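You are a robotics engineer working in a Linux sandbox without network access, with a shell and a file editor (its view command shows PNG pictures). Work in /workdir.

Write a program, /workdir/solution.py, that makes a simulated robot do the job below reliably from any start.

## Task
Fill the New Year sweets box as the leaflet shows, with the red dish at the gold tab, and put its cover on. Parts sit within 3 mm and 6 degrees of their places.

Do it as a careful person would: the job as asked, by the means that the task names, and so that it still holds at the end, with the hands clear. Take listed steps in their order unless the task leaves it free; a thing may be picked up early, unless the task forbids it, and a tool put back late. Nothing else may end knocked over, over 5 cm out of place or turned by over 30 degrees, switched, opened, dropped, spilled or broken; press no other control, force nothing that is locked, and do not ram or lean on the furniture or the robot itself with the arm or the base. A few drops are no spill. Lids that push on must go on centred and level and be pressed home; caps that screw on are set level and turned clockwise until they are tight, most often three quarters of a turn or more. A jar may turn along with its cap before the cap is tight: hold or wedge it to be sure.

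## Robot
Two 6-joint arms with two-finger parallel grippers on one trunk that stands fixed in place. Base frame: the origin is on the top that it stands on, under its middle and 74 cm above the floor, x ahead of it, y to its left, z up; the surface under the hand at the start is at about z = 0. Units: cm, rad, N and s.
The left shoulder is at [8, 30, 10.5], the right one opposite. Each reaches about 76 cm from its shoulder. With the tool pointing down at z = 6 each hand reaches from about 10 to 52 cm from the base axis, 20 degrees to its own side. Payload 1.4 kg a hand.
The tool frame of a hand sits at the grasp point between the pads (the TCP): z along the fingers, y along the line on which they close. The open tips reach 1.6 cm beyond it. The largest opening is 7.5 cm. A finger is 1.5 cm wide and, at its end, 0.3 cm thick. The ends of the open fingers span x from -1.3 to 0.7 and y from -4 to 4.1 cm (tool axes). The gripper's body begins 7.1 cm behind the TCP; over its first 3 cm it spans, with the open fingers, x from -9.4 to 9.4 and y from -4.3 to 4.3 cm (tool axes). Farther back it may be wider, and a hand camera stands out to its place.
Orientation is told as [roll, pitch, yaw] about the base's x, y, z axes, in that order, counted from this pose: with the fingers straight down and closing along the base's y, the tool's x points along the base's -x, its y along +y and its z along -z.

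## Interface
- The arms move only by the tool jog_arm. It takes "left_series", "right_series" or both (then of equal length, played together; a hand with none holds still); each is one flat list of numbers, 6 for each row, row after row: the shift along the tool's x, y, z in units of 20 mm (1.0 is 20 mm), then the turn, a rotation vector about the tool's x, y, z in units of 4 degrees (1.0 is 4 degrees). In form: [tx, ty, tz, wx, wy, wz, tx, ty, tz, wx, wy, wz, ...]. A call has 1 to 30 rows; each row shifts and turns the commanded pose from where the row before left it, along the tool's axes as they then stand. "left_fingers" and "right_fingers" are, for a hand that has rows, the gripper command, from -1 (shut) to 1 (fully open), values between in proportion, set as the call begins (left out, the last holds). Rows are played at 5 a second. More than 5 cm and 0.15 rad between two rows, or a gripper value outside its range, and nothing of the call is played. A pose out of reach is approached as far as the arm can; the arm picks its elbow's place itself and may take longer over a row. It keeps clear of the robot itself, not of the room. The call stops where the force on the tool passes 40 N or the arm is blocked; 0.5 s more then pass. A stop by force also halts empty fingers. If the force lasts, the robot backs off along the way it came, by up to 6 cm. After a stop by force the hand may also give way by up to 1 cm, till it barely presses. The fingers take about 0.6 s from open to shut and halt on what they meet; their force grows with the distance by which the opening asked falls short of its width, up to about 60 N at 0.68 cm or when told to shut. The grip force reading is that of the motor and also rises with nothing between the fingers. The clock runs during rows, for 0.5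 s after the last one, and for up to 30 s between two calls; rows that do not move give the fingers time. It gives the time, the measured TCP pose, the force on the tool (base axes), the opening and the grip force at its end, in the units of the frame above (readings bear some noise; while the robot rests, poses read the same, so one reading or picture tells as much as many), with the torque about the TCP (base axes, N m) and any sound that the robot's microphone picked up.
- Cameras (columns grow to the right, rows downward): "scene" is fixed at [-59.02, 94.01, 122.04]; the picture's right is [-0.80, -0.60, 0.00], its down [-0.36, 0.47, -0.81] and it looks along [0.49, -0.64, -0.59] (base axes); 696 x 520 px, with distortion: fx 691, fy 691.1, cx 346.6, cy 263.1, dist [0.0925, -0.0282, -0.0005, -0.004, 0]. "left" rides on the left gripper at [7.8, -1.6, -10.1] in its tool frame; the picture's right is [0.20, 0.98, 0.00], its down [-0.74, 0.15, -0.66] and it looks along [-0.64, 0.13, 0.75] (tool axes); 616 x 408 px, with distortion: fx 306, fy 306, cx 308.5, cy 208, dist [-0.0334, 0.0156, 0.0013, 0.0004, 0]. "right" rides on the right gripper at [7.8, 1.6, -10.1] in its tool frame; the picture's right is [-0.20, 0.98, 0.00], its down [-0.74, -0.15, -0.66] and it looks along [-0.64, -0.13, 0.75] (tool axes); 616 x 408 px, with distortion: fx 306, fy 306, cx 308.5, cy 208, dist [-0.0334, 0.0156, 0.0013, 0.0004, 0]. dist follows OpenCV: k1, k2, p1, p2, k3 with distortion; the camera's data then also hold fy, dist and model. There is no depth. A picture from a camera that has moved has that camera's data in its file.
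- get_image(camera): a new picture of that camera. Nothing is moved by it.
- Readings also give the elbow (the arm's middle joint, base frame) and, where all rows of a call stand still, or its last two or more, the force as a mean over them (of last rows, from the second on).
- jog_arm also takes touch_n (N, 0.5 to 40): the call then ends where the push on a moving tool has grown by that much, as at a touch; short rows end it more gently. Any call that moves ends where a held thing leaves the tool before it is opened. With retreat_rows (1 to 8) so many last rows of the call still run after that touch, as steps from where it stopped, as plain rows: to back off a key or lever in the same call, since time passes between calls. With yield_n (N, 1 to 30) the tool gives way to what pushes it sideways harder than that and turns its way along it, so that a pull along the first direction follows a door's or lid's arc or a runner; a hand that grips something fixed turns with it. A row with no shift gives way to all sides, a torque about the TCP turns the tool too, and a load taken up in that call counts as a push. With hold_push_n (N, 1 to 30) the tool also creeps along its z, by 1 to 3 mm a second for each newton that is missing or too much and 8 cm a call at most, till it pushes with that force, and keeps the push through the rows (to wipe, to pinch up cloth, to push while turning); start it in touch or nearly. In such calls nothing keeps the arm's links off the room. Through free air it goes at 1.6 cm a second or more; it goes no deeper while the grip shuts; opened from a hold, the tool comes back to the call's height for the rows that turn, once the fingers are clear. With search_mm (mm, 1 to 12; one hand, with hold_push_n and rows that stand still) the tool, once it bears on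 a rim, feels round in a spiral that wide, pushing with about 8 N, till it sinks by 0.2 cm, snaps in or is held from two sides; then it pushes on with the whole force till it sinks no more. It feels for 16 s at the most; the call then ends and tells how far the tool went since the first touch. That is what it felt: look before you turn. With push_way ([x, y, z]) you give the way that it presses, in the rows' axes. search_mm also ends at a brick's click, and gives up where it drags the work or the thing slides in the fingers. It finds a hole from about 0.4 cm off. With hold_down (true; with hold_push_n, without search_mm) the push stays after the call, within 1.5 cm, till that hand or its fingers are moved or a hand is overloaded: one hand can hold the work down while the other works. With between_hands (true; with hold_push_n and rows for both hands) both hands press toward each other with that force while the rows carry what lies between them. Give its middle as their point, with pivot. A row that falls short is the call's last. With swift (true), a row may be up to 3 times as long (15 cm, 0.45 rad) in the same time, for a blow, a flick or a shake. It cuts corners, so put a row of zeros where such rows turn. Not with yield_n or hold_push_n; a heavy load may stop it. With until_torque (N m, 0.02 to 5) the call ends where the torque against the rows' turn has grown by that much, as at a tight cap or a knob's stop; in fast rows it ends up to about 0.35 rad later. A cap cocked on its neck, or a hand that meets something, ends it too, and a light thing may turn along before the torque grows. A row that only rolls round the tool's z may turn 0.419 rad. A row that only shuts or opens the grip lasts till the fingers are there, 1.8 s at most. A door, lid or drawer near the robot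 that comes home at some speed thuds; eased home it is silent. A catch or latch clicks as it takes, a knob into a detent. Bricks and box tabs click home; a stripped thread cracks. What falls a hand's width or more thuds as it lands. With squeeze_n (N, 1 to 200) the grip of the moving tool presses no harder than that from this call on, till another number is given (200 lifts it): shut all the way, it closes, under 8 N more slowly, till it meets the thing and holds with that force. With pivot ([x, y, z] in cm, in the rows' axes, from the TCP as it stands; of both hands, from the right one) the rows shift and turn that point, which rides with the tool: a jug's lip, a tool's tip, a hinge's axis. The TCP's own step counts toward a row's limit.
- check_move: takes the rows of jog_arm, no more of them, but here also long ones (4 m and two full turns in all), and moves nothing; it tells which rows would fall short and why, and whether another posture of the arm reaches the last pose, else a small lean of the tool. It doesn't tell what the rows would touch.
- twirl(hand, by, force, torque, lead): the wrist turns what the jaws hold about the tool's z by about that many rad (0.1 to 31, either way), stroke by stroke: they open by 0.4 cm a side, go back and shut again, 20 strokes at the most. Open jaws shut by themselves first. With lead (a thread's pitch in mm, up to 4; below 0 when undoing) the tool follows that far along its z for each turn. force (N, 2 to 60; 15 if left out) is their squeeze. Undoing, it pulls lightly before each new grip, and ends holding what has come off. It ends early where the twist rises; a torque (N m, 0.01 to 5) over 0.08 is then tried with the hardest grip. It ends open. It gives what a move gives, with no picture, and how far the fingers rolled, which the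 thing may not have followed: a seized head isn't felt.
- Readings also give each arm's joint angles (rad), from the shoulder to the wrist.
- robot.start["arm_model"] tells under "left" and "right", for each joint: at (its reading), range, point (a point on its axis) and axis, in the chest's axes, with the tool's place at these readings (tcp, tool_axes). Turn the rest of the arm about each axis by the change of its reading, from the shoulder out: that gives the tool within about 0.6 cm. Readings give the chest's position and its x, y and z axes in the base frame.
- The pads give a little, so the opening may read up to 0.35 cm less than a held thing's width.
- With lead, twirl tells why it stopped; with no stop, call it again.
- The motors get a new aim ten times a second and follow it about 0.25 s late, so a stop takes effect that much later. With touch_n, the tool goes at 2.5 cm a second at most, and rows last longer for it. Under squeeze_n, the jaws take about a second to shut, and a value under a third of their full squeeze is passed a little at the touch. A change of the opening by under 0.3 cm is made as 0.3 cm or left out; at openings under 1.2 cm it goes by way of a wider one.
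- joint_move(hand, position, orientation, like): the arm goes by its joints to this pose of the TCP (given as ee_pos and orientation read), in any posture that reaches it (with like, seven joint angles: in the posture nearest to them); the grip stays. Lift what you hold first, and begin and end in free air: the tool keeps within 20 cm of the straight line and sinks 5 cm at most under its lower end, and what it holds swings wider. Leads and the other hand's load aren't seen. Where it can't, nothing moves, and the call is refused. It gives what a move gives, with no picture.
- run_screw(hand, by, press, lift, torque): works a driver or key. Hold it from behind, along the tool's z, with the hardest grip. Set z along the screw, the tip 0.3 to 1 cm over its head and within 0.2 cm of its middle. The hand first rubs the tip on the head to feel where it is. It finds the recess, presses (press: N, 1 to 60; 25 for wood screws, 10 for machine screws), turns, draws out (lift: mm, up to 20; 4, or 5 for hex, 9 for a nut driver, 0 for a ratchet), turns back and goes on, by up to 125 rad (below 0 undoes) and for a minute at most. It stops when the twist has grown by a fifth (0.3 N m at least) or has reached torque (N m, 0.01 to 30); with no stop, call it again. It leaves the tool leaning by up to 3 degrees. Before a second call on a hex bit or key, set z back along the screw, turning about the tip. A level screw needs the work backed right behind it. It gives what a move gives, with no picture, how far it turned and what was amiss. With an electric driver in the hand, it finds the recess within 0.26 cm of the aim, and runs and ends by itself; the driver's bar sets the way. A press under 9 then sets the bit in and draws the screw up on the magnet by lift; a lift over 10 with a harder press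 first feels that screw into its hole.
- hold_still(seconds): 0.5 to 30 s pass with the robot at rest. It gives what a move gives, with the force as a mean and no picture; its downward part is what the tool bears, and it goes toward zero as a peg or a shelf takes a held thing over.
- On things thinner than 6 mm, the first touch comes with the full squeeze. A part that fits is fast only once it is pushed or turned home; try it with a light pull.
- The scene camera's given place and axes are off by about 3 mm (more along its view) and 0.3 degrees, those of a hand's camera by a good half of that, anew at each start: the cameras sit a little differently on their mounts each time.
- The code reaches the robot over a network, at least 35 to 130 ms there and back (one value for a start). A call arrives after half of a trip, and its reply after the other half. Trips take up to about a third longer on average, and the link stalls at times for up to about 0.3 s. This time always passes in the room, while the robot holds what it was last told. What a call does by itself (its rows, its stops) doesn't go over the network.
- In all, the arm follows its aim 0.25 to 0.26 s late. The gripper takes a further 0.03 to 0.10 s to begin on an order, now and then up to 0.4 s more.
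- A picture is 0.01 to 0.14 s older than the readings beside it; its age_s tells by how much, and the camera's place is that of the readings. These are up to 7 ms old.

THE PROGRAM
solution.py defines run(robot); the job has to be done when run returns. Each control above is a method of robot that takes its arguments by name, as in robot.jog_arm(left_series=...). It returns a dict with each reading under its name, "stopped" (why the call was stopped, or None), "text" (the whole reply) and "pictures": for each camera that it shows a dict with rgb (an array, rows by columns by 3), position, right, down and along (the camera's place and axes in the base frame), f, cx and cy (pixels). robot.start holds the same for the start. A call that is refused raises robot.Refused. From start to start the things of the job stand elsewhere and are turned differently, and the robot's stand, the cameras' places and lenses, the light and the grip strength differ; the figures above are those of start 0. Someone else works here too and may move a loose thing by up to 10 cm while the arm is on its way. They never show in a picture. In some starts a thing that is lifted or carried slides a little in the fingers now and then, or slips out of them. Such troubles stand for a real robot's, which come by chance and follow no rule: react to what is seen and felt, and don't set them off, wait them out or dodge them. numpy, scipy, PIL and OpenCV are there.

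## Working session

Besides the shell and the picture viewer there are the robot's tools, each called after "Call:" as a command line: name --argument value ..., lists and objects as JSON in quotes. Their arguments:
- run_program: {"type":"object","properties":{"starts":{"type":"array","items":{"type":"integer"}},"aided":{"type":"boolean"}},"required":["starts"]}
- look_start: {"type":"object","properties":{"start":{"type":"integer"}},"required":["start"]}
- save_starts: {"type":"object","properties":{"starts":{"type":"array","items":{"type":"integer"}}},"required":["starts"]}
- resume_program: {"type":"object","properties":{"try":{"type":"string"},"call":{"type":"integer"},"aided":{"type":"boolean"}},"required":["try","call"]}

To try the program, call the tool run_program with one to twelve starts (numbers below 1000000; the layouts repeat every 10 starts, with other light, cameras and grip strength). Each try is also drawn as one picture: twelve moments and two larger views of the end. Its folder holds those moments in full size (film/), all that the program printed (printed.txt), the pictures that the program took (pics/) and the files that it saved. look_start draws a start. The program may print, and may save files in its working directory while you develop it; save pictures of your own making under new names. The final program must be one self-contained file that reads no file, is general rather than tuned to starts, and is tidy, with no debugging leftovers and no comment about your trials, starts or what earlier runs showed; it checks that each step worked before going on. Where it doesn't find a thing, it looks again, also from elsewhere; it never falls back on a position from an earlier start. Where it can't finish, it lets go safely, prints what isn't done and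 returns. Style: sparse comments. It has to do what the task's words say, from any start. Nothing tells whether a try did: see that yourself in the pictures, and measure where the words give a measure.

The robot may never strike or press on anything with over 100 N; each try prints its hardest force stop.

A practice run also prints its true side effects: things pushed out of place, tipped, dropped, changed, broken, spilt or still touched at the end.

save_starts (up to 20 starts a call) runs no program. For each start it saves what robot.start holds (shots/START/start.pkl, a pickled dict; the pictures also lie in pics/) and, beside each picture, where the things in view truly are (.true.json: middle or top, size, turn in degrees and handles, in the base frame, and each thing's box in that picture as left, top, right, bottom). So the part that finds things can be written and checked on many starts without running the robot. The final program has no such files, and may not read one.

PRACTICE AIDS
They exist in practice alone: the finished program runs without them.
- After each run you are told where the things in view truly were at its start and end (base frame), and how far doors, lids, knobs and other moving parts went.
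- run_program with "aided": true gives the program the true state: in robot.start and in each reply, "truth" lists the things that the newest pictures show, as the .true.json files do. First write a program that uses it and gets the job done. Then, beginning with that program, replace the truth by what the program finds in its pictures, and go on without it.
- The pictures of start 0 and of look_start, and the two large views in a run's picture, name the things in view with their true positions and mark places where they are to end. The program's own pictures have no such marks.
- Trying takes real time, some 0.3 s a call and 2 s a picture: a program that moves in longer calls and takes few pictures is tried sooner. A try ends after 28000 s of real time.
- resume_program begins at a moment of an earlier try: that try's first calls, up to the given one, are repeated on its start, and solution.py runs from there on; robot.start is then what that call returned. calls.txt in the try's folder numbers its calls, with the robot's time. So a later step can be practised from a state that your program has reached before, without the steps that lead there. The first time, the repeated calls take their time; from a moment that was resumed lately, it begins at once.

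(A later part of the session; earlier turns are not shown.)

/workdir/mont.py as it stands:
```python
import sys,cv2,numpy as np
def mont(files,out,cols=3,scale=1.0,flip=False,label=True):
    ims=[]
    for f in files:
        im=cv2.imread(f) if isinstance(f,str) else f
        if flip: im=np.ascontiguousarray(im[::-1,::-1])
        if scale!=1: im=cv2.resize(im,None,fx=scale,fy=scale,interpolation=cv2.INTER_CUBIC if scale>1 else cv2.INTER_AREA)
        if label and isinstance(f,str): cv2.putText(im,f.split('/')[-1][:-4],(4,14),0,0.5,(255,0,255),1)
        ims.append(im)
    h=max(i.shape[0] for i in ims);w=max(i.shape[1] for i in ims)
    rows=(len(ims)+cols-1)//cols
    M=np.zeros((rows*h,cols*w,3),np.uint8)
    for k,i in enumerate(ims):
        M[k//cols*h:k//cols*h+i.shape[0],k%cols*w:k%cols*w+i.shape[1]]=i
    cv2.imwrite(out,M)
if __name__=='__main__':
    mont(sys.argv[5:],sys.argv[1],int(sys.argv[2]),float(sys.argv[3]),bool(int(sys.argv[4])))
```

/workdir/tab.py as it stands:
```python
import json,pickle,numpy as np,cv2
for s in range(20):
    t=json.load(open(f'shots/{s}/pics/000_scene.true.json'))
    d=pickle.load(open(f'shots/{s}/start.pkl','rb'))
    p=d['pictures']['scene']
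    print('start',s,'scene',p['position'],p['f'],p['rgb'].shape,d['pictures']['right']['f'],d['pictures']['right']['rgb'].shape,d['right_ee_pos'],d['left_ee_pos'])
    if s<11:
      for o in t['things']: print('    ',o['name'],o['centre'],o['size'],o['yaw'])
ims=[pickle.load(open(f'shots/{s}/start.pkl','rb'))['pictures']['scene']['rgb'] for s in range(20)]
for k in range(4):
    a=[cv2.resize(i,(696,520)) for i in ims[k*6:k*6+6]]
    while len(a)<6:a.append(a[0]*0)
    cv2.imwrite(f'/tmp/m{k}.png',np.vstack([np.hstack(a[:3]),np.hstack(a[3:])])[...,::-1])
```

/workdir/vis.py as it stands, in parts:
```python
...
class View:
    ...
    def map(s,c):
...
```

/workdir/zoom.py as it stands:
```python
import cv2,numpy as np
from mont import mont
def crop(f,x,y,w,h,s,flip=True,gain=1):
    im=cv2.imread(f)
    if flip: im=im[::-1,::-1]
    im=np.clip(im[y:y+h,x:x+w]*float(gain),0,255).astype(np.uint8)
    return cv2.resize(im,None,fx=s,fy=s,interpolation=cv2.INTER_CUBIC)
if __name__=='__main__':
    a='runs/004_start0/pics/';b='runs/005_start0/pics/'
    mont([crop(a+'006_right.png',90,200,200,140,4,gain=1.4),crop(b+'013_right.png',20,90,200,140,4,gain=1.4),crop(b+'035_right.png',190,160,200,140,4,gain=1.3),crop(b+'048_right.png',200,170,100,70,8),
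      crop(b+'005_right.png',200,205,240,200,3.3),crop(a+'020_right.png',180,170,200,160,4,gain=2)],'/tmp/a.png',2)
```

```bash
mkdir -p /workdir/src && cd /workdir && mkdir -p old && mv t[1-9].py tab.py old/ 2>/dev/null; cp old/t4.py . ; cat > src/a_geo.py <<'E'
"""Fills the New Year sweets box and puts its cover on. Lengths are in cm, angles in rad."""
import itertools

import cv2
import numpy as np

UP = np.array([0., 0., 1.])
FINGERS_DOWN = np.diag([-1., 1., -1.])


class Trouble(Exception):
    pass


# ---------------------------------------------------------------- geometry

def rotation(vector):
    return cv2.Rodrigues(np.asarray(vector, float))[0]


def rotation_vector(R):
    return cv2.Rodrigues(np.ascontiguousarray(R))[0].ravel()


def about_z(angle):
    return rotation([0, 0, angle])


def wrap(angle):
    return (angle + np.pi) % (2 * np.pi) - np.pi


def pose(position=(0, 0, 0), R=None):
    T = np.eye(4)
    T[:3, 3] = position
    if R is not None:
        T[:3, :3] = R
    return T


def upright(x, y, yaw, z=0.):
    return pose([x, y, z], about_z(yaw))


def yaw_of(T):
    return np.arctan2(T[1, 0] - T[0, 1], T[0, 0] + T[1, 1])


def lean_of(T):
    return np.arccos(np.clip(T[2, 2], -1, 1))


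def raised(T, height):
    return pose([0, 0, height]) @ T


def inv(T):
    return pose(-T[:3, :3].T @ T[:3, 3], T[:3, :3].T)


def apply(T, points):
    return points @ T[:3, :3].T + T[:3, 3]


def nudged(T, change):
    return T @ pose(change[:3], rotation(change[3:]))


def difference(A, B):
    D = inv(A) @ B
    return np.r_[D[:3, 3], rotation_vector(D[:3, :3])]


def length(vectors):
    return np.linalg.norm(vectors, axis=-1)


def ramp(x, low, high):
    return np.clip((x - low) / (high - low), 0, 1)


def circle(radius, corners=48):
    angles = np.arange(corners) * 2 * np.pi / corners
    return radius * np.c_[np.cos(angles), np.sin(angles)]


def at_height(points, z):
    return np.concatenate([points, np.full(points.shape[:-1] + (1,), z)], -1)


E
cat > src/b_chain.py <<'E'
# ---------------------------------------------------------------- the arm

class Chain:
    """Kinematics. Joints: azimuth, shoulder, elbow, wrist pitch, wrist side tilt, roll."""

    def __init__(self, start, side):
        model, used = start['arm_model'][side], [0, 1, 3, 4, 5, 6]
        chest = np.array(start['chest position'])
        self.home = np.array(model['at'])[used]
        self.limits = np.array(model['range'])[used]
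        self.points = p = np.array(model['point'])[used] + chest
        axes = np.array(model['axis'])[used]
        self.axes = a = axes / length(axes)[:, None]
        u, _, vt = np.linalg.svd(np.array(model['tool_axes']).T)
        self.tool = pose(np.array(model['tcp']) + chest, u @ vt)
        wrist = p[5] + a[5] * ((p[4] - p[5]) @ a[5])
        self.wrist = apply(inv(self.tool), wrist)
        self.outward = np.cross(a[1], UP)
        self.links = [self.planar(v) for v in (p[1] - p[0], p[2] - p[1], p[3] - p[2], wrist - p[3])]

    def planar(self, vector):
        return complex(vector[2], vector @ self.outward)

    def frames(self, q):
        motions = [pose(p - R @ p, R) for p, R in zip(self.points, map(rotation, self.axes * (q - self.home)[:, None]))]
        return list(itertools.accumulate(motions, np.matmul))

    def forward(self, q):
        return self.frames(q)[-1] @ self.tool

    def inverse(self, T):
        wrist = apply(T, self.wrist) - self.points[0]
        azimuth = np.arctan2(wrist[1], wrist[0]) - np.arctan2(self.outward[1], self.outward[0])
        R = about_z(-azimuth) @ T[:3, :3] @ self.tool[:3, :3].T
        pitch_axis, side_axis, roll_axis = self.axes[[1, 4, 5]]
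        pointing = R @ roll_axis
        handed = pitch_axis @ np.cross(side_axis, roll_axis)
        side = np.arcsin(np.clip(pitch_axis @ pointing * np.sign(handed), -1, 1))
        side -= np.arctan(pitch_axis @ roll_axis / handed)
        sideways = rotation(side_axis * side)
        pitch = np.angle(self.planar(pointing) / self.planar(sideways @ roll_axis))
        roll = rotation_vector((rotation(pitch_axis * pitch) @ sideways).T @ R) @ roll_axis
        foot, upper, fore, hand = self.links
        span = complex(wrist[2], np.hypot(*wrist[:2])) - foot - hand * np.exp(1j * pitch)
        cosine = (abs(span) ** 2 - abs(upper) ** 2 - abs(fore) ** 2) / (2 * abs(upper) * abs(fore))
        if abs(cosine) > 1:
            return None
        bend = np.arccos(cosine)
        rise = np.angle(span) - np.angle(abs(upper) + abs(fore) * np.exp(1j * bend))
        shoulder = rise - np.angle(upper)
        elbow = rise + bend - np.angle(fore) - shoulder
        q = self.home + [azimuth * self.axes[0][2], shoulder, elbow, pitch - shoulder - elbow, side, roll]
        middle = self.limits.mean(1)
        return middle + wrap(q - middle)

    def margin(self, q):
        return min((q - self.limits[:, 0]).min(), (self.limits[:, 1] - q).min())


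E
cat > e2.py <<'E'
class Arm:
    def __init__(s,robot,side):
        s.robot,s.side=robot,side; s.k=Chain(robot.start,side); s.note(robot.start); s.cmd=s.T.copy(); s.qc=s.q.copy()
    def note(s,r):
        o=r[s.side+'_orientation']
        s.r=r; s.T=pose(r[s.side+'_ee_pos'],about_z(o[2])@rotation([0,o[1],0])@rotation([o[0],0,0])@FINGERS_DOWN); s.q=s.k.inverse(s.T)
    def play(s,qs,**kw):
        rows=[];c=s.cmd
        for q in qs:
            T=s.k.forward(q);d=difference(c,T);rows+=list(d[:3]/2)+list(np.degrees(d[3:])/4);c=T
        r=s.robot.jog_arm(**{s.side+'_series':[float(x) for x in rows]},**kw);s.note(r);s.cmd=c;s.qc=qs[-1]
        if r['stopped'] or any('reach' in k for k in r): print('STOP',r['text'])
    def go(s,q):
        n=int(np.abs(q-s.qc).max()/.06)+1
        P=[s.qc+(q-s.qc)*t for t in np.arange(1,n+1)/n]
        for i in range(0,n,30): s.play(P[i:i+30])
def run(robot):
    np.set_printoptions(linewidth=200,formatter={'float':lambda x:f'{x:6.1f}'})
    A=Arm(robot,'right');k=A.k
    def show(tag,T): print(tag,'mm',10*(A.T[:3,3]-T[:3,3]),'mrad',1e3*rotation_vector(A.T[:3,:3]@T[:3,:3].T),'lag',1e3*(A.q-A.qc),A.r['right_wrist_force'],A.r['clock'])
    A.go(k.inverse(pose([30,-30,12],FINGERS_DOWN)))
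    for i,(x,y,yaw) in enumerate([(25,-24,0),(33,-20,1.5),(30,-26,-1.5),(36,-25,.6),(24,-22,-.9),(28,-18,1.2)]):
        T=pose([x,y,9],about_z(yaw)@FINGERS_DOWN);q=k.inverse(T)
        up=k.inverse(raised(T,.8))-q;print('up',up*1e3)
        up[1:4]=np.sign(up[1:4])*np.maximum(np.abs(up[1:4]),.02);up[[0,4,5]]=.018
        A.go(q+up);lag=np.zeros(6)
        for it in range(4):
            if i%2: A.play([q+up-lag]*2+[q-lag]*2)
            else: A.play([q+up-lag]*2+[q+up/2-lag,q-lag,q-lag])
            show('ilc',T);lag=A.q-A.qc
        lag0=lag
        for dz in(.6,1.2,1.8,2.4):
            T2=raised(T,-dz);q2=k.inverse(T2)
            A.play([q2-lag]*2);show('down',T2)
            if i>=3: lag[1:4]=(A.q-A.qc)[1:4]
        r=robot.hold_still(seconds=3);A.note(r);show('rest',T2)
        A.go(k.inverse(raised(T,3)))
    r=robot.jog_arm(right_series=[0]*6,right_fingers=-.5);print(r['text']);A.note(r);show('fing',raised(T,3))
E
cat src/a_geo.py src/b_chain.py e2.py > solution.py
```

```text
(no output)
```

Call:
run_program --starts '[2,5]'

```text
start 2: the program ran to its end; ended at 132 s after 70 calls; force stops 0; side effects: none; picture: runs/007_start2/film.png
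truly, at the start (base frame, cm): lacquer sweets box middle [26.2, -24.2, 1.5], turned -90.0 degrees; ginger dish middle [28.9, -62.8, 1.6], turned 76.0 degrees; lotus seed dish middle [51.2, -55.6, 1.6], turned -16.0 degrees; coconut dish middle [7.1, -50.7, 1.6], turned -115.0 degrees; melon seed dish middle [55.6, -70.9, 1.6], turned -70.0 degrees; kumquat dish middle [7.1, -65.7, 1.6], turned -98.0 degrees; winter melon dish middle [35.3, -45.7, 1.6], turned -80.0 degrees; peanut dish middle [48.9, -14.8, 2.5], turned -88.0 degrees; sweets box cover middle [35.3, 10.8, 4.2], turned 175.0 degrees
truly, at the end (base frame, cm): lacquer sweets box middle [26.2, -24.2, 1.5], turned -90.0 degrees; lotus seed dish middle [51.2, -55.6, 1.6], turned -16.0 degrees; coconut dish middle [7.1, -50.7, 1.6], turned -115.0 degrees; melon seed dish middle [55.6, -70.9, 1.6], turned -70.0 degrees; kumquat dish middle [7.1, -65.7, 1.6], turned -98.0 degrees; winter melon dish middle [35.3, -45.7, 1.6], turned -80.0 degrees; peanut dish middle [48.9, -14.8, 2.5], turned -88.0 degrees; sweets box cover middle [35.3, 10.8, 4.2], turned 175.0 degrees; leaflet middle [65.9, -25.0, 13.3], turned -90.0 degrees
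  4.8   -0.5   -3.5    5.9    3.3    5.7] [0.1, 0.2, 0.3] 103.7
down mm [   0.5    0.7    1.1] mrad [   3.1   -3.9    5.0] lag [   6.7   -2.5   -6.4    6.4    3.8    7.7] [-0.5, -0.6, 0.9] 104.7
rest mm [   0.4    0.3    0.9] mrad [   3.1   -3.9    5.0] lag [   5.0   -3.1   -5.1    5.7    3.8    5.9] [-0.8, 0.1, -0.3] 108.3
up [   0.0   -4.1  -27.6   31.8    0.0    0.0]
ilc mm [  -0.3    1.1    2.9] mrad [  -0.8  -10.4   -4.0] lag [   7.1   -7.2   -4.5    3.6    6.6   11.1] [0.3, -0.8, 0.5] 117.5
ilc mm [   0.6    0.6   -0.2] mrad [   5.8   -4.4    1.0] lag [   6.4  -10.4   -1.4   -3.1    4.3    9.4] [0.7, 1.0, 0.5] 118.9
ilc mm [   0.2    0.2   -1.0] mrad [  -0.4    4.5    4.0] lag [   5.9   -5.6   -2.2   -3.2    2.2    4.9] [-0.7, 0.7, 0.6] 120.3
ilc mm [  -0.3   -0.3   -0.3] mrad [  -4.7    1.8    1.0] lag [   7.4   -3.2   -2.6   -1.0    5.0    5.4] [0.0, 1.0, 0.9] 121.8
down mm [  -0.3   -0.3    1.4] mrad [   0.7    1.9   -1.0] lag [   6.0   -4.6   -6.8    5.6    3.3    5.0] [0.7, 0.5, 1.0] 122.8
down mm [   0.1   -0.1   -0.3] mrad [   1.9   -0.7   -1.0] lag [   6.1   -5.7   -4.7    3.0    3.9    5.1] [-0.7, 0.6, 0.5] 123.8
down mm [   0.3    0.0    0.5] mrad [   0.0    0.0   -1.0] lag [   6.7   -5.1   -7.4    5.1    5.0    5.7] [-0.4, -0.2, 0.2] 124.8
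down mm [  -0.5   -0.8   -1.0] mrad [  -1.1    2.6   -1.0] lag [   5.6   -4.7   -3.4    3.5    4.5    4.6] [-0.3, 0.4, 0.6] 125.8
rest mm [  -0.6   -0.9   -1.1] mrad [  -1.1    2.6   -1.0] lag [   5.5   -5.2   -2.5    3.0    4.5    4.5] [0.0, 0.3, 0.7] 129.4
clock: 132.1
left_ee_pos: [39.52, 29.56, 12.14]
left_orientation: [-0.007, 0.014, 0.0]
left_wrist_force: [-0.3, -0.1, 0.3]
left_mean force: [-0.05, 0.02, 0.01]
left_ft_torque: [-0.05, 0.0, -0.02]
left_opening: 7.51
left_finger_force: 0.1
left_joint angles: [0.009, 0.433, 0.0, 1.312, 1.408, 1.564, 0.009]
left_elbow: [19.1, 29.92, 34.49]
right_ee_pos: [27.83, -18.1, 11.52]
right_orientation: [0.007, 0.01, 1.203]
right_wrist_force: [1.0, -0.3, -0.8]
right_mean force: [0.36, -0.03, -0.66]
right_ft_torque: [-0.01, 0.01, 0.0]
right_opening: 1.85
right_finger_force: 0.1
right_joint angles: [0.6, 0.056, 0.0, 1.81, 1.29, 1.571, -0.602]
right_elbow: [8.91, -28.01, 36.9]
right joints allow a turn about the tool's z of: [2.793, -1.396]
chest position: [0.0, -0.01, 10.5]
chest axes: [[1.0, 0.0, 0.0], [0.0, 1.0, 0.0], [0.0, 0.0, 1.0]]
fing mm [  -1.7   -1.0   -4.8] mrad [  -6.8   10.1    3.0] lag [   0.8    4.2   16.4   -8.4   -0.1   -2.2] [1.0, -0.3, -0.8] 132.1

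start 5: the program ran to its end; ended at 128 s after 70 calls; force stops 0; side effects: none; picture: runs/007_start5/film.png
truly, at the start (base frame, cm): lacquer sweets box middle [29.1, -25.0, 1.5], turned -86.0 degrees; ginger dish middle [29.8, -63.4, 1.6], turned -84.0 degrees; lotus seed dish middle [42.2, -48.6, 1.6], turned -86.0 degrees; coconut dish middle [20.0, -47.0, 1.6], turned -87.0 degrees; melon seed dish middle [47.3, -72.9, 1.6], turned 23.0 degrees; kumquat dish middle [15.4, -62.9, 1.6], turned -131.0 degrees; winter melon dish middle [30.2, -47.2, 1.6], turned -92.0 degrees; peanut dish middle [50.0, -18.0, 2.5], turned -92.0 degrees; sweets box cover middle [36.3, 12.1, 4.2], turned -67.0 degrees
truly, at the end (base frame, cm): lacquer sweets box middle [29.1, -25.0, 1.5], turned -86.0 degrees; lotus seed dish middle [42.2, -48.6, 1.6], turned -86.0 degrees; coconut dish middle [20.0, -47.0, 1.6], turned -87.0 degrees; melon seed dish middle [47.3, -72.9, 1.6], turned 23.0 degrees; kumquat dish middle [15.4, -62.9, 1.6], turned -131.0 degrees; winter melon dish middle [30.2, -47.2, 1.6], turned -92.0 degrees; peanut dish middle [50.0, -18.0, 2.5], turned -92.0 degrees; sweets box cover middle [36.3, 12.1, 4.2], turned -67.0 degrees; leaflet middle [65.7, -27.8, 13.3], turned -90.0 degrees
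 3.3   -5.0    3.6    3.3    8.8] [0.1, 0.7, 0.5] 100.3
down mm [  -0.2    0.4    0.7] mrad [   1.2   -1.6    3.0] lag [   6.9    0.9   -5.9    5.1    3.4    6.9] [-0.3, -0.2, 1.0] 101.3
rest mm [  -0.4    0.3    0.6] mrad [   0.0    0.0    3.0] lag [   7.3    1.9   -6.3    6.3    4.2    7.3] [-0.9, 0.1, 0.9] 104.8
up [   0.0   -4.1  -27.6   31.7    0.0    0.0]
ilc mm [  -1.7    1.1    2.7] mrad [   3.2  -10.9   -3.0] lag [   8.3  -14.1    2.9    0.4    3.6   11.3] [0.5, -0.3, -0.4] 114.0
ilc mm [   1.4    0.2   -0.7] mrad [  -3.7    1.4    2.0] lag [   7.7   -6.0   -2.2    0.7    5.9    8.7] [-0.4, 0.4, 0.8] 115.4
ilc mm [  -0.5    0.4    0.0] mrad [   0.4    0.9   -1.0] lag [   9.2   -6.1   -2.1    1.2    5.0   11.2] [0.2, 0.2, 0.6] 116.7
ilc mm [   0.9    0.5    0.6] mrad [   3.0   -3.3    1.0] lag [   8.6   -6.8   -4.5   -0.1    4.4    9.6] [0.6, 0.8, 1.1] 118.1
down mm [  -0.4   -0.1    0.8] mrad [   1.9   -0.7    3.0] lag [   8.8  -10.6   -4.0    1.5    3.3    6.9] [0.4, 0.3, 0.4] 119.0
down mm [  -0.8   -0.3    1.1] mrad [  -2.3    5.2    2.0] lag [   9.0   -9.6   -8.8   10.9    3.4    8.0] [0.9, 0.5, -0.2] 120.0
down mm [   0.0    0.6   -2.3] mrad [   1.4    3.7    4.0] lag [   9.0   -4.7   -4.7    4.2    1.1    6.0] [-0.6, -0.5, 0.0] 120.9
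down mm [   0.3    0.3    0.8] mrad [   2.6    1.1    2.0] lag [   7.5   -4.6   -8.5    7.3    1.6    6.6] [0.5, 0.5, 0.8] 121.9
rest mm [   0.2    0.2    0.6] mrad [   1.4    3.7    2.0] lag [   7.1   -2.4   -9.7    9.1    1.1    6.2] [-0.5, 0.5, 0.3] 125.4
clock: 127.9
left_ee_pos: [39.7, 29.51, 12.16]
left_orientation: [-0.007, 0.005, 0.002]
left_wrist_force: [0.8, -0.9, -0.3]
left_mean force: [0.18, -0.33, -0.07]
left_ft_torque: [-0.03, -0.03, -0.01]
left_opening: 7.49
left_finger_force: 0.0
left_joint angles: [0.009, 0.433, 0.0, 1.311, 1.405, 1.564, 0.01]
left_elbow: [19.1, 29.91, 34.5]
right_ee_pos: [27.75, -18.11, 11.64]
right_orientation: [0.011, 0.01, 1.203]
right_wrist_force: [0.2, -0.5, -0.2]
right_mean force: [0.31, 0.17, -0.41]
right_ft_torque: [-0.02, -0.02, -0.01]
right_opening: 1.89
right_finger_force: 0.1
right_joint angles: [0.6, 0.056, 0.0, 1.805, 1.295, 1.569, -0.602]
right_elbow: [8.89, -27.98, 36.89]
right joints allow a turn about the tool's z of: [2.793, -1.396]
chest position: [0.0, -0.02, 10.5]
chest axes: [[1.0, 0.0, 0.0], [0.0, 1.0, 0.0], [0.0, 0.0, 1.0]]
fing mm [  -2.5   -1.1   -3.6] mrad [  -5.4   13.9    2.9] lag [   0.2    3.3   12.6   -1.5   -3.4   -2.8] [0.2, -0.5, -0.2] 127.9
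```

```bash
cd /workdir && head -60 runs/007_start2/printed.txt; head -30 runs/007_start5/printed.txt
```

```text
up [   0.0   -4.1  -28.4   32.5    0.0    0.0]
ilc mm [  -0.2    0.1    1.6] mrad [   0.0  -11.0    5.0] lag [   3.4  -11.5    1.9   -1.0    2.7   -1.7] [-0.7, 0.4, 0.4] 7.5
ilc mm [   0.7   -0.1    0.3] mrad [  -3.0    2.0   -2.0] lag [   3.5   -6.7   -3.3    2.0    5.1    0.5] [-0.2, -0.6, 0.8] 9.1
ilc mm [  -0.4    0.1   -0.1] mrad [   2.0   -0.0   -2.0] lag [   2.7   -8.6   -1.2    1.3    3.2    1.7] [-0.5, 0.4, -1.2] 10.7
ilc mm [  -0.1   -0.3    0.1] mrad [  -4.0    0.0    0.0] lag [   4.2   -8.4   -1.7    2.7    7.1    3.2] [0.6, 0.2, -0.9] 12.3
down mm [   0.2    0.1    0.7] mrad [  -4.0   -2.0   -0.0] lag [   7.4   -9.0   -4.4    5.0   11.4    6.4] [-0.4, 0.6, 1.4] 13.3
down mm [   0.4    0.1    0.6] mrad [  -4.0   -2.0   -0.0] lag [   7.2   -8.2   -4.7    4.5   11.4    6.2] [-0.5, -0.6, 0.6] 14.3
down mm [   0.9    0.0    1.5] mrad [  -2.0   -2.0   -0.0] lag [   5.0   -7.7   -8.8    7.6    9.5    4.0] [0.4, 1.0, 1.1] 15.3
down mm [   0.6    0.0    0.7] mrad [  -2.0   -3.0   -0.0] lag [   5.5   -9.2   -4.4    3.7    9.7    4.5] [0.3, 0.5, -0.8] 16.4
rest mm [   0.4   -0.1    0.5] mrad [  -4.0   -2.0   -2.0] lag [   6.1   -8.5   -4.0    4.2   11.4    7.1] [-0.2, -0.2, -0.5] 20.0
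up [   0.0   -3.8  -27.5   31.4    0.0    0.0]
ilc mm [  -0.8    1.2    4.7] mrad [   2.3  -10.2   -3.0] lag [   5.9  -11.6   -5.9    7.5    2.8    8.9] [0.1, -0.2, 0.0] 27.6
ilc mm [   0.1    0.8   -0.7] mrad [  -0.3   -4.0    3.0] lag [   9.4  -13.0   -1.5    1.1    4.9    9.4] [0.3, -0.6, 0.6] 29.0
ilc mm [   1.0    0.0    1.4] mrad [  -0.1   -2.0    4.0] lag [   8.8  -12.5   -7.7    5.0    6.0    4.8] [-0.1, 0.9, 0.4] 30.4
ilc mm [  -0.8   -0.6   -0.9] mrad [  -1.8    3.1   -1.0] lag [   8.3  -12.3   -4.0    4.7    6.1    5.3] [-0.6, 0.7, 1.0] 31.8
down mm [  -0.5   -0.6   -0.1] mrad [  -1.6    5.1   -1.0] lag [   6.7  -10.0   -5.9    9.6    5.2    4.7] [0.0, 0.0, 0.1] 32.8
down mm [  -0.1   -0.4   -0.2] mrad [  -1.6    5.1   -1.0] lag [   6.7   -8.2   -7.5    9.5    5.2    4.7] [-0.6, 0.3, 1.1] 33.8
down mm [   0.3   -0.1   -0.3] mrad [  -1.6    5.1   -2.0] lag [   6.9   -6.2   -9.6    9.5    5.1    5.9] [0.1, -0.5, -0.2] 34.9
down mm [   0.3   -0.3   -0.2] mrad [  -1.8    3.1   -2.0] lag [   6.9   -8.1   -7.7    7.9    6.2    5.9] [0.2, 0.6, 1.0] 35.9
rest mm [   0.2   -0.5   -0.4] mrad [  -1.6    5.1   -2.0] lag [   5.9   -7.1   -8.1    8.9    5.2    4.9] [-0.5, 0.8, 0.6] 39.5
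up [   0.0   -4.1  -28.3   32.4    0.0    0.0]
ilc mm [  -0.3   -0.1    3.6] mrad [  -6.1  -12.5    1.0] lag [   3.7  -14.8   -2.5    4.7    6.0    2.6] [-0.2, 0.9, 0.8] 52.1
ilc mm [   1.1    0.6   -0.4] mrad [  -0.4    5.0    1.0] lag [   6.5   -5.5   -9.1    7.1    6.4    4.4] [0.5, 0.6, 0.7] 53.7
ilc mm [   0.2    0.1    0.4] mrad [   2.1   -1.9   -1.0] lag [   5.4   -6.8   -9.3    6.7    4.2    4.4] [0.0, 0.8, 0.0] 55.4
ilc mm [  -1.4   -0.5   -1.9] mrad [   1.9    2.1   -1.0] lag [   2.0   -9.2    0.8    1.1    2.4    1.9] [-0.5, 0.9, -0.5] 57.1
down mm [   0.9   -0.5    1.6] mrad [   1.9    2.1   -3.0] lag [  -1.3   -5.2   -8.9    9.0    0.6    1.7] [0.0, 0.7, 1.5] 58.1
down mm [   0.7   -0.6    1.9] mrad [   1.9    2.1   -3.0] lag [  -1.7   -6.3   -9.1   10.3    0.6    1.2] [0.1, 0.3, 0.9] 59.1
down mm [   0.7   -0.6    1.7] mrad [   1.9    2.1   -3.0] lag [  -1.7   -6.3   -8.3    9.6    0.6    1.2] [-0.8, 1.7, 0.2] 60.1
down mm [   0.4   -0.6    1.4] mrad [   1.9    2.1   -3.0] lag [  -1.7   -7.3   -6.2    8.5    0.6    1.2] [1.0, -0.5, 0.2] 61.1
rest mm [   0.2   -0.6    1.2] mrad [   1.8    3.1   -3.0] lag [  -1.7   -7.0   -5.7    8.6    0.7    1.2] [0.2, 0.8, 0.5] 64.7
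up [   0.0   -3.0  -28.0   31.0    0.0    0.0]
ilc mm [   0.1    1.5    4.4] mrad [  -2.6  -13.9    3.9] lag [   7.4  -12.5   -3.1    2.6    5.6    3.4] [0.7, -0.3, 0.4] 75.0
ilc mm [   0.5   -0.1    0.3] mrad [   1.7   -2.5    0.0] lag [   6.2  -13.4   -3.6    1.3    4.5    2.2] [-0.7, 0.5, 0.5] 76.5
ilc mm [  -1.4   -0.5   -0.7] mrad [  -0.0    3.6   -0.0] lag [   5.3  -15.5    2.4    0.9    3.8    1.3] [-0.6, 0.6, 1.2] 77.9
ilc mm [   1.0    0.4    1.2] mrad [   1.1   -1.7    1.0] lag [   5.6  -13.7   -5.1    4.7    3.0    0.6] [-0.1, -0.2, 0.1] 79.3
down mm [  -0.2   -0.6   -0.9] mrad [   1.1    2.0   -1.0] lag [   3.2  -12.9   -2.4    2.8    1.5   -0.8] [0.2, -0.3, 0.5] 80.3
down mm [   0.1   -0.6    0.1] mrad [  -0.0    3.6   -1.0] lag [   3.3   -9.7   -6.4    7.2    2.3   -0.6] [-1.0, 0.2, 0.1] 81.3
down mm [  -0.4   -0.7   -0.3] mrad [  -1.2    5.3   -1.0] lag [   3.7   -6.5   -8.5   11.5    3.0   -0.2] [0.0, 0.2, 0.1] 82.3
down mm [   1.0   -0.5   -0.6] mrad [   0.6   -4.4   -1.0] lag [   3.6   -6.8   -6.3    5.2    3.4   -0.4] [0.2, 0.2, 0.7] 83.4
rest mm [   1.1   -0.5   -0.9] mrad [   0.6   -4.4   -1.0] lag [   3.5   -6.2   -5.9    4.1    3.4   -0.4] [0.7, 1.4, 0.6] 87.0
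up [   0.0   -3.6  -29.2   32.8    0.0    0.0]
ilc mm [   0.0    0.3    2.8] mrad [  -3.3  -10.3   -4.0] lag [   5.4  -10.9   -4.4    6.0    5.5    9.3] [-0.7, 0.3, 0.5] 95.8
ilc mm [   0.2    0.2   -1.2] mrad [   1.6    1.2    4.0] lag [   5.0   -7.7   -1.7    1.0    3.7    5.0] [0.8, 0.3, 1.4] 97.4
ilc mm [  -0.1    0.4   -0.2] mrad [  -3.6   -0.3   -5.0] lag [   9.3   -8.1   -1.2    1.3    7.3   14.3] [0.8, 0.1, 1.3] 99.0
ilc mm [   1.1   -0.4    0.6] mrad [   2.3   -4.5   -1.0] lag [   5.3   -9.3   -2.7   -0.8    6.0   11.2] [0.0, 0.7, 1.6] 100.6
down mm [  -0.6   -0.5   -0.3] mrad [  -0.3    3.6    3.0] lag [   3.5   -7.9   -2.3    0.9    5.5    6.4] [-0.4, 0.3, 0.4] 101.7
down mm [  -0.8   -0.2    0.3] mrad [  -2.0    7.3    5.0] lag [   6.0   -3.2   -6.6    8.1    6.4    6.9] [-0.3, 0.5, -0.6] 102.7
down mm [  -0.7    0.1   -1.1] mrad [   1.9    4.1    5.0] lag [   4.8   -0.5   -3.5    5.9    3.3    5.7] [0.1, 0.2, 0.3] 103.7
down mm [   0.5    0.7    1.1] mrad [   3.1   -3.9    5.0] lag [   6.7   -2.5   -6.4    6.4    3.8    7.7] [-0.5, -0.6, 0.9] 104.7
rest mm [   0.4    0.3    0.9] mrad [   3.1   -3.9    5.0] lag [   5.0   -3.1   -5.1    5.7    3.8    5.9] [-0.8, 0.1, -0.3] 108.3
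up [   0.0   -4.1  -27.6   31.8    0.0    0.0]
ilc mm [  -0.3    1.1    2.9] mrad [  -0.8  -10.4   -4.0] lag [   7.1   -7.2   -4.5    3.6    6.6   11.1] [0.3, -0.8, 0.5] 117.5
ilc mm [   0.6    0.6   -0.2] mrad [   5.8   -4.4    1.0] lag [   6.4  -10.4   -1.4   -3.1    4.3    9.4] [0.7, 1.0, 0.5] 118.9
ilc mm [   0.2    0.2   -1.0] mrad [  -0.4    4.5    4.0] lag [   5.9   -5.6   -2.2   -3.2    2.2    4.9] [-0.7, 0.7, 0.6] 120.3
ilc mm [  -0.3   -0.3   -0.3] mrad [  -4.7    1.8    1.0] lag [   7.4   -3.2   -2.6   -1.0    5.0    5.4] [0.0, 1.0, 0.9] 121.8
down mm [  -0.3   -0.3    1.4] mrad [   0.7    1.9   -1.0] lag [   6.0   -4.6   -6.8    5.6    3.3    5.0] [0.7, 0.5, 1.0] 122.8
down mm [   0.1   -0.1   -0.3] mrad [   1.9   -0.7   -1.0] lag [   6.1   -5.7   -4.7    3.0    3.9    5.1] [-0.7, 0.6, 0.5] 123.8
down mm [   0.3    0.0    0.5] mrad [   0.0    0.0   -1.0] lag [   6.7   -5.1   -7.4    5.1    5.0    5.7] [-0.4, -0.2, 0.2] 124.8
down mm [  -0.5   -0.8   -1.0] mrad [  -1.1    2.6   -1.0] lag [   5.6   -4.7   -3.4    3.5    4.5    4.6] [-0.3, 0.4, 0.6] 125.8
rest mm [  -0.6   -0.9   -1.1] mrad [  -1.1    2.6   -1.0] lag [   5.5   -5.2   -2.5    3.0    4.5    4.5] [0.0, 0.3, 0.7] 129.4
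up [   0.0   -4.1  -28.4   32.5    0.0    0.0]
ilc mm [   0.9    0.8    2.1] mrad [   0.0   -7.0    5.0] lag [   4.3   -3.3   -6.7    3.2    1.7   -0.7] [0.1, -0.3, -0.2] 7.3
ilc mm [   0.3   -0.7    1.2] mrad [  -2.0   -4.0   -2.0] lag [   2.9   -6.8   -9.1    5.7    4.7   -0.1] [-0.1, -0.1, 0.7] 8.8
ilc mm [  -0.1    0.2    1.1] mrad [  -2.0   -2.0   -2.0] lag [   5.1   -9.1  -11.8    9.3    7.1    4.1] [0.0, -0.1, 0.7] 10.4
ilc mm [   0.7    0.7   -0.7] mrad [   0.0   -2.0    0.0] lag [   7.5   -7.3  -11.0    4.7    7.6    6.5] [-0.8, -0.5, 0.4] 11.9
down mm [   0.1    0.1    0.0] mrad [   4.0    3.0   -2.0] lag [   4.3   -5.0  -12.5    5.9    3.0    5.3] [0.1, 0.1, 0.7] 12.9
down mm [   0.2    0.0    0.0] mrad [   4.0    5.0   -2.0] lag [   3.5   -2.8  -14.1    7.2    2.5    4.5] [-0.2, -0.3, 0.3] 13.8
down mm [  -0.2    0.0   -0.6] mrad [   3.0    7.0   -2.0] lag [   4.2   -1.7  -12.3    6.5    3.0    5.2] [-0.2, 0.3, 0.1] 14.8
down mm [  -0.1   -0.1    0.0] mrad [   3.0    5.0   -2.0] lag [   4.0   -3.8  -13.3    7.6    3.5    5.0] [-0.4, 0.8, 0.3] 15.7
rest mm [  -0.2   -0.2   -0.1] mrad [   3.0    7.0   -2.0] lag [   3.4   -2.2  -13.9    8.6    3.0    4.4] [-0.2, 0.4, 0.5] 19.3
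up [   0.0   -3.8  -27.6   31.4    0.0    0.0]
ilc mm [   1.2    2.9    4.7] mrad [   5.9  -15.5   -1.1] lag [   7.5   -8.1  -10.6    2.3    2.1    8.5] [0.3, 0.2, 0.8] 26.7
ilc mm [  -0.9   -1.8   -1.3] mrad [  -4.6    5.3   -1.0] lag [   4.5   -7.0   -5.7    3.2    3.7    6.5] [0.5, 0.2, -0.3] 28.1
ilc mm [   1.0    1.4    1.6] mrad [   1.8   -3.1    4.0] lag [   7.2   -6.0  -13.7    6.5    3.6    5.3] [0.9, 0.7, 1.4] 29.4
ilc mm [   0.2    0.9    0.1] mrad [   1.9   -2.1   -3.0] lag [   8.9   -5.9  -14.5    4.5    3.0   10.0] [0.1, 0.7, 1.1] 30.8
down mm [  -0.1   -0.1   -0.7] mrad [  -1.8    2.1   -4.0] lag [   8.8   -2.9  -14.9    4.6    3.6   13.9] [0.8, 0.2, 0.9] 31.7
down mm [  -0.6   -0.8   -0.3] mrad [   0.1    2.0   -4.0] lag [   6.6   -7.0  -12.1    4.8    1.9   11.7] [0.2, 0.4, 0.6] 32.7
down mm [  -1.0   -1.4   -1.0] mrad [  -1.7    4.1   -4.0] lag [   5.9   -6.2   -9.8    4.5    2.6   10.9] [0.9, -0.3, -0.3] 33.6
down mm [  -1.1   -2.0   -0.9] mrad [  -1.7    4.1   -4.0] lag [   4.3   -7.5   -8.6    4.6    2.6    9.4] [0.4, 0.6, 0.4] 34.6
rest mm [  -1.2   -2.3   -1.1] mrad [  -1.7    4.1   -4.0] lag [   3.6   -8.2   -7.0    3.7    2.6    8.6] [-0.9, -0.1, -0.7] 38.1
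up [   0.0   -4.1  -28.3   32.4    0.0    0.0]
ilc mm [   0.6    1.1    3.7] mrad [  -8.2  -11.6    4.0] lag [  10.1  -10.1   -7.3    5.8    8.1    6.0] [-0.9, -0.1, 0.3] 50.5
ilc mm [   0.0   -0.6   -0.1] mrad [  -0.1    2.0    0.0] lag [   7.8   -8.2   -8.6    7.1    8.3    3.7] [1.0, 0.2, -0.2] 52.1
ilc mm [  -0.3    0.5   -0.3] mrad [   1.9    2.1   -1.0] lag [   8.6   -7.3   -7.9    7.6    6.4    5.5] [0.7, 0.6, 1.1] 53.6
ilc mm [   0.6   -0.8   -0.5] mrad [  -1.7   -5.1   -4.0] lag [   6.3  -10.2   -3.6    1.1    8.0    7.2] [-0.2, 0.6, 1.2] 55.2
down mm [  -0.5   -1.1    0.6] mrad [   1.8    3.1    2.0] lag [   0.6   -9.1   -6.7    6.3    6.3   -0.5] [-1.1, 0.2, 0.3] 56.1
down mm [  -1.4   -0.9    1.2] mrad [   1.6    5.1    2.0] lag [   1.5  -11.2   -7.2   10.9    6.5    0.4] [0.1, 0.7, -0.4] 57.1
down mm [  -0.6   -1.1    0.5] mrad [   1.8    3.1    2.0] lag [   0.6   -9.5   -5.9    5.9    6.3   -0.5] [0.3, 0.2, 0.4] 58.0
down mm [  -0.5   -0.6    0.6] mrad [   1.6    5.1    2.0] lag [   2.8   -7.4   -8.2    8.1    6.5    1.7] [0.1, 0.1, 0.1] 59.0
rest mm [  -0.7   -0.6    0.4] mrad [   1.6    5.1    2.0] lag [   2.8   -8.0   -6.9    7.4    6.5    1.7] [-0.9, -0.2, 0.1] 62.5
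```

```bash
cd /workdir
python3 - <<'E'
from zoom import *
b='runs/005_start0/pics/'
mont([crop(b+'041_right.png',180,130,110,100,6),crop(b+'043_right.png',170,170,110,100,6),crop(b+'048_right.png',200,165,110,100,6),crop(b+'033_right.png',205,185,150,140,4.3),crop(b+'035_right.png',205,165,150,140,4.3),crop(b+'037_right.png',220,175,150,140,4.3)],'/tmp/a.png',3)
mont([b+f'0{i}_left.png' for i in (53,56,58,60,63)]+[b+'048_right.png'],'/tmp/b.png',3,1,True)
E
```

```text
(no output)
```

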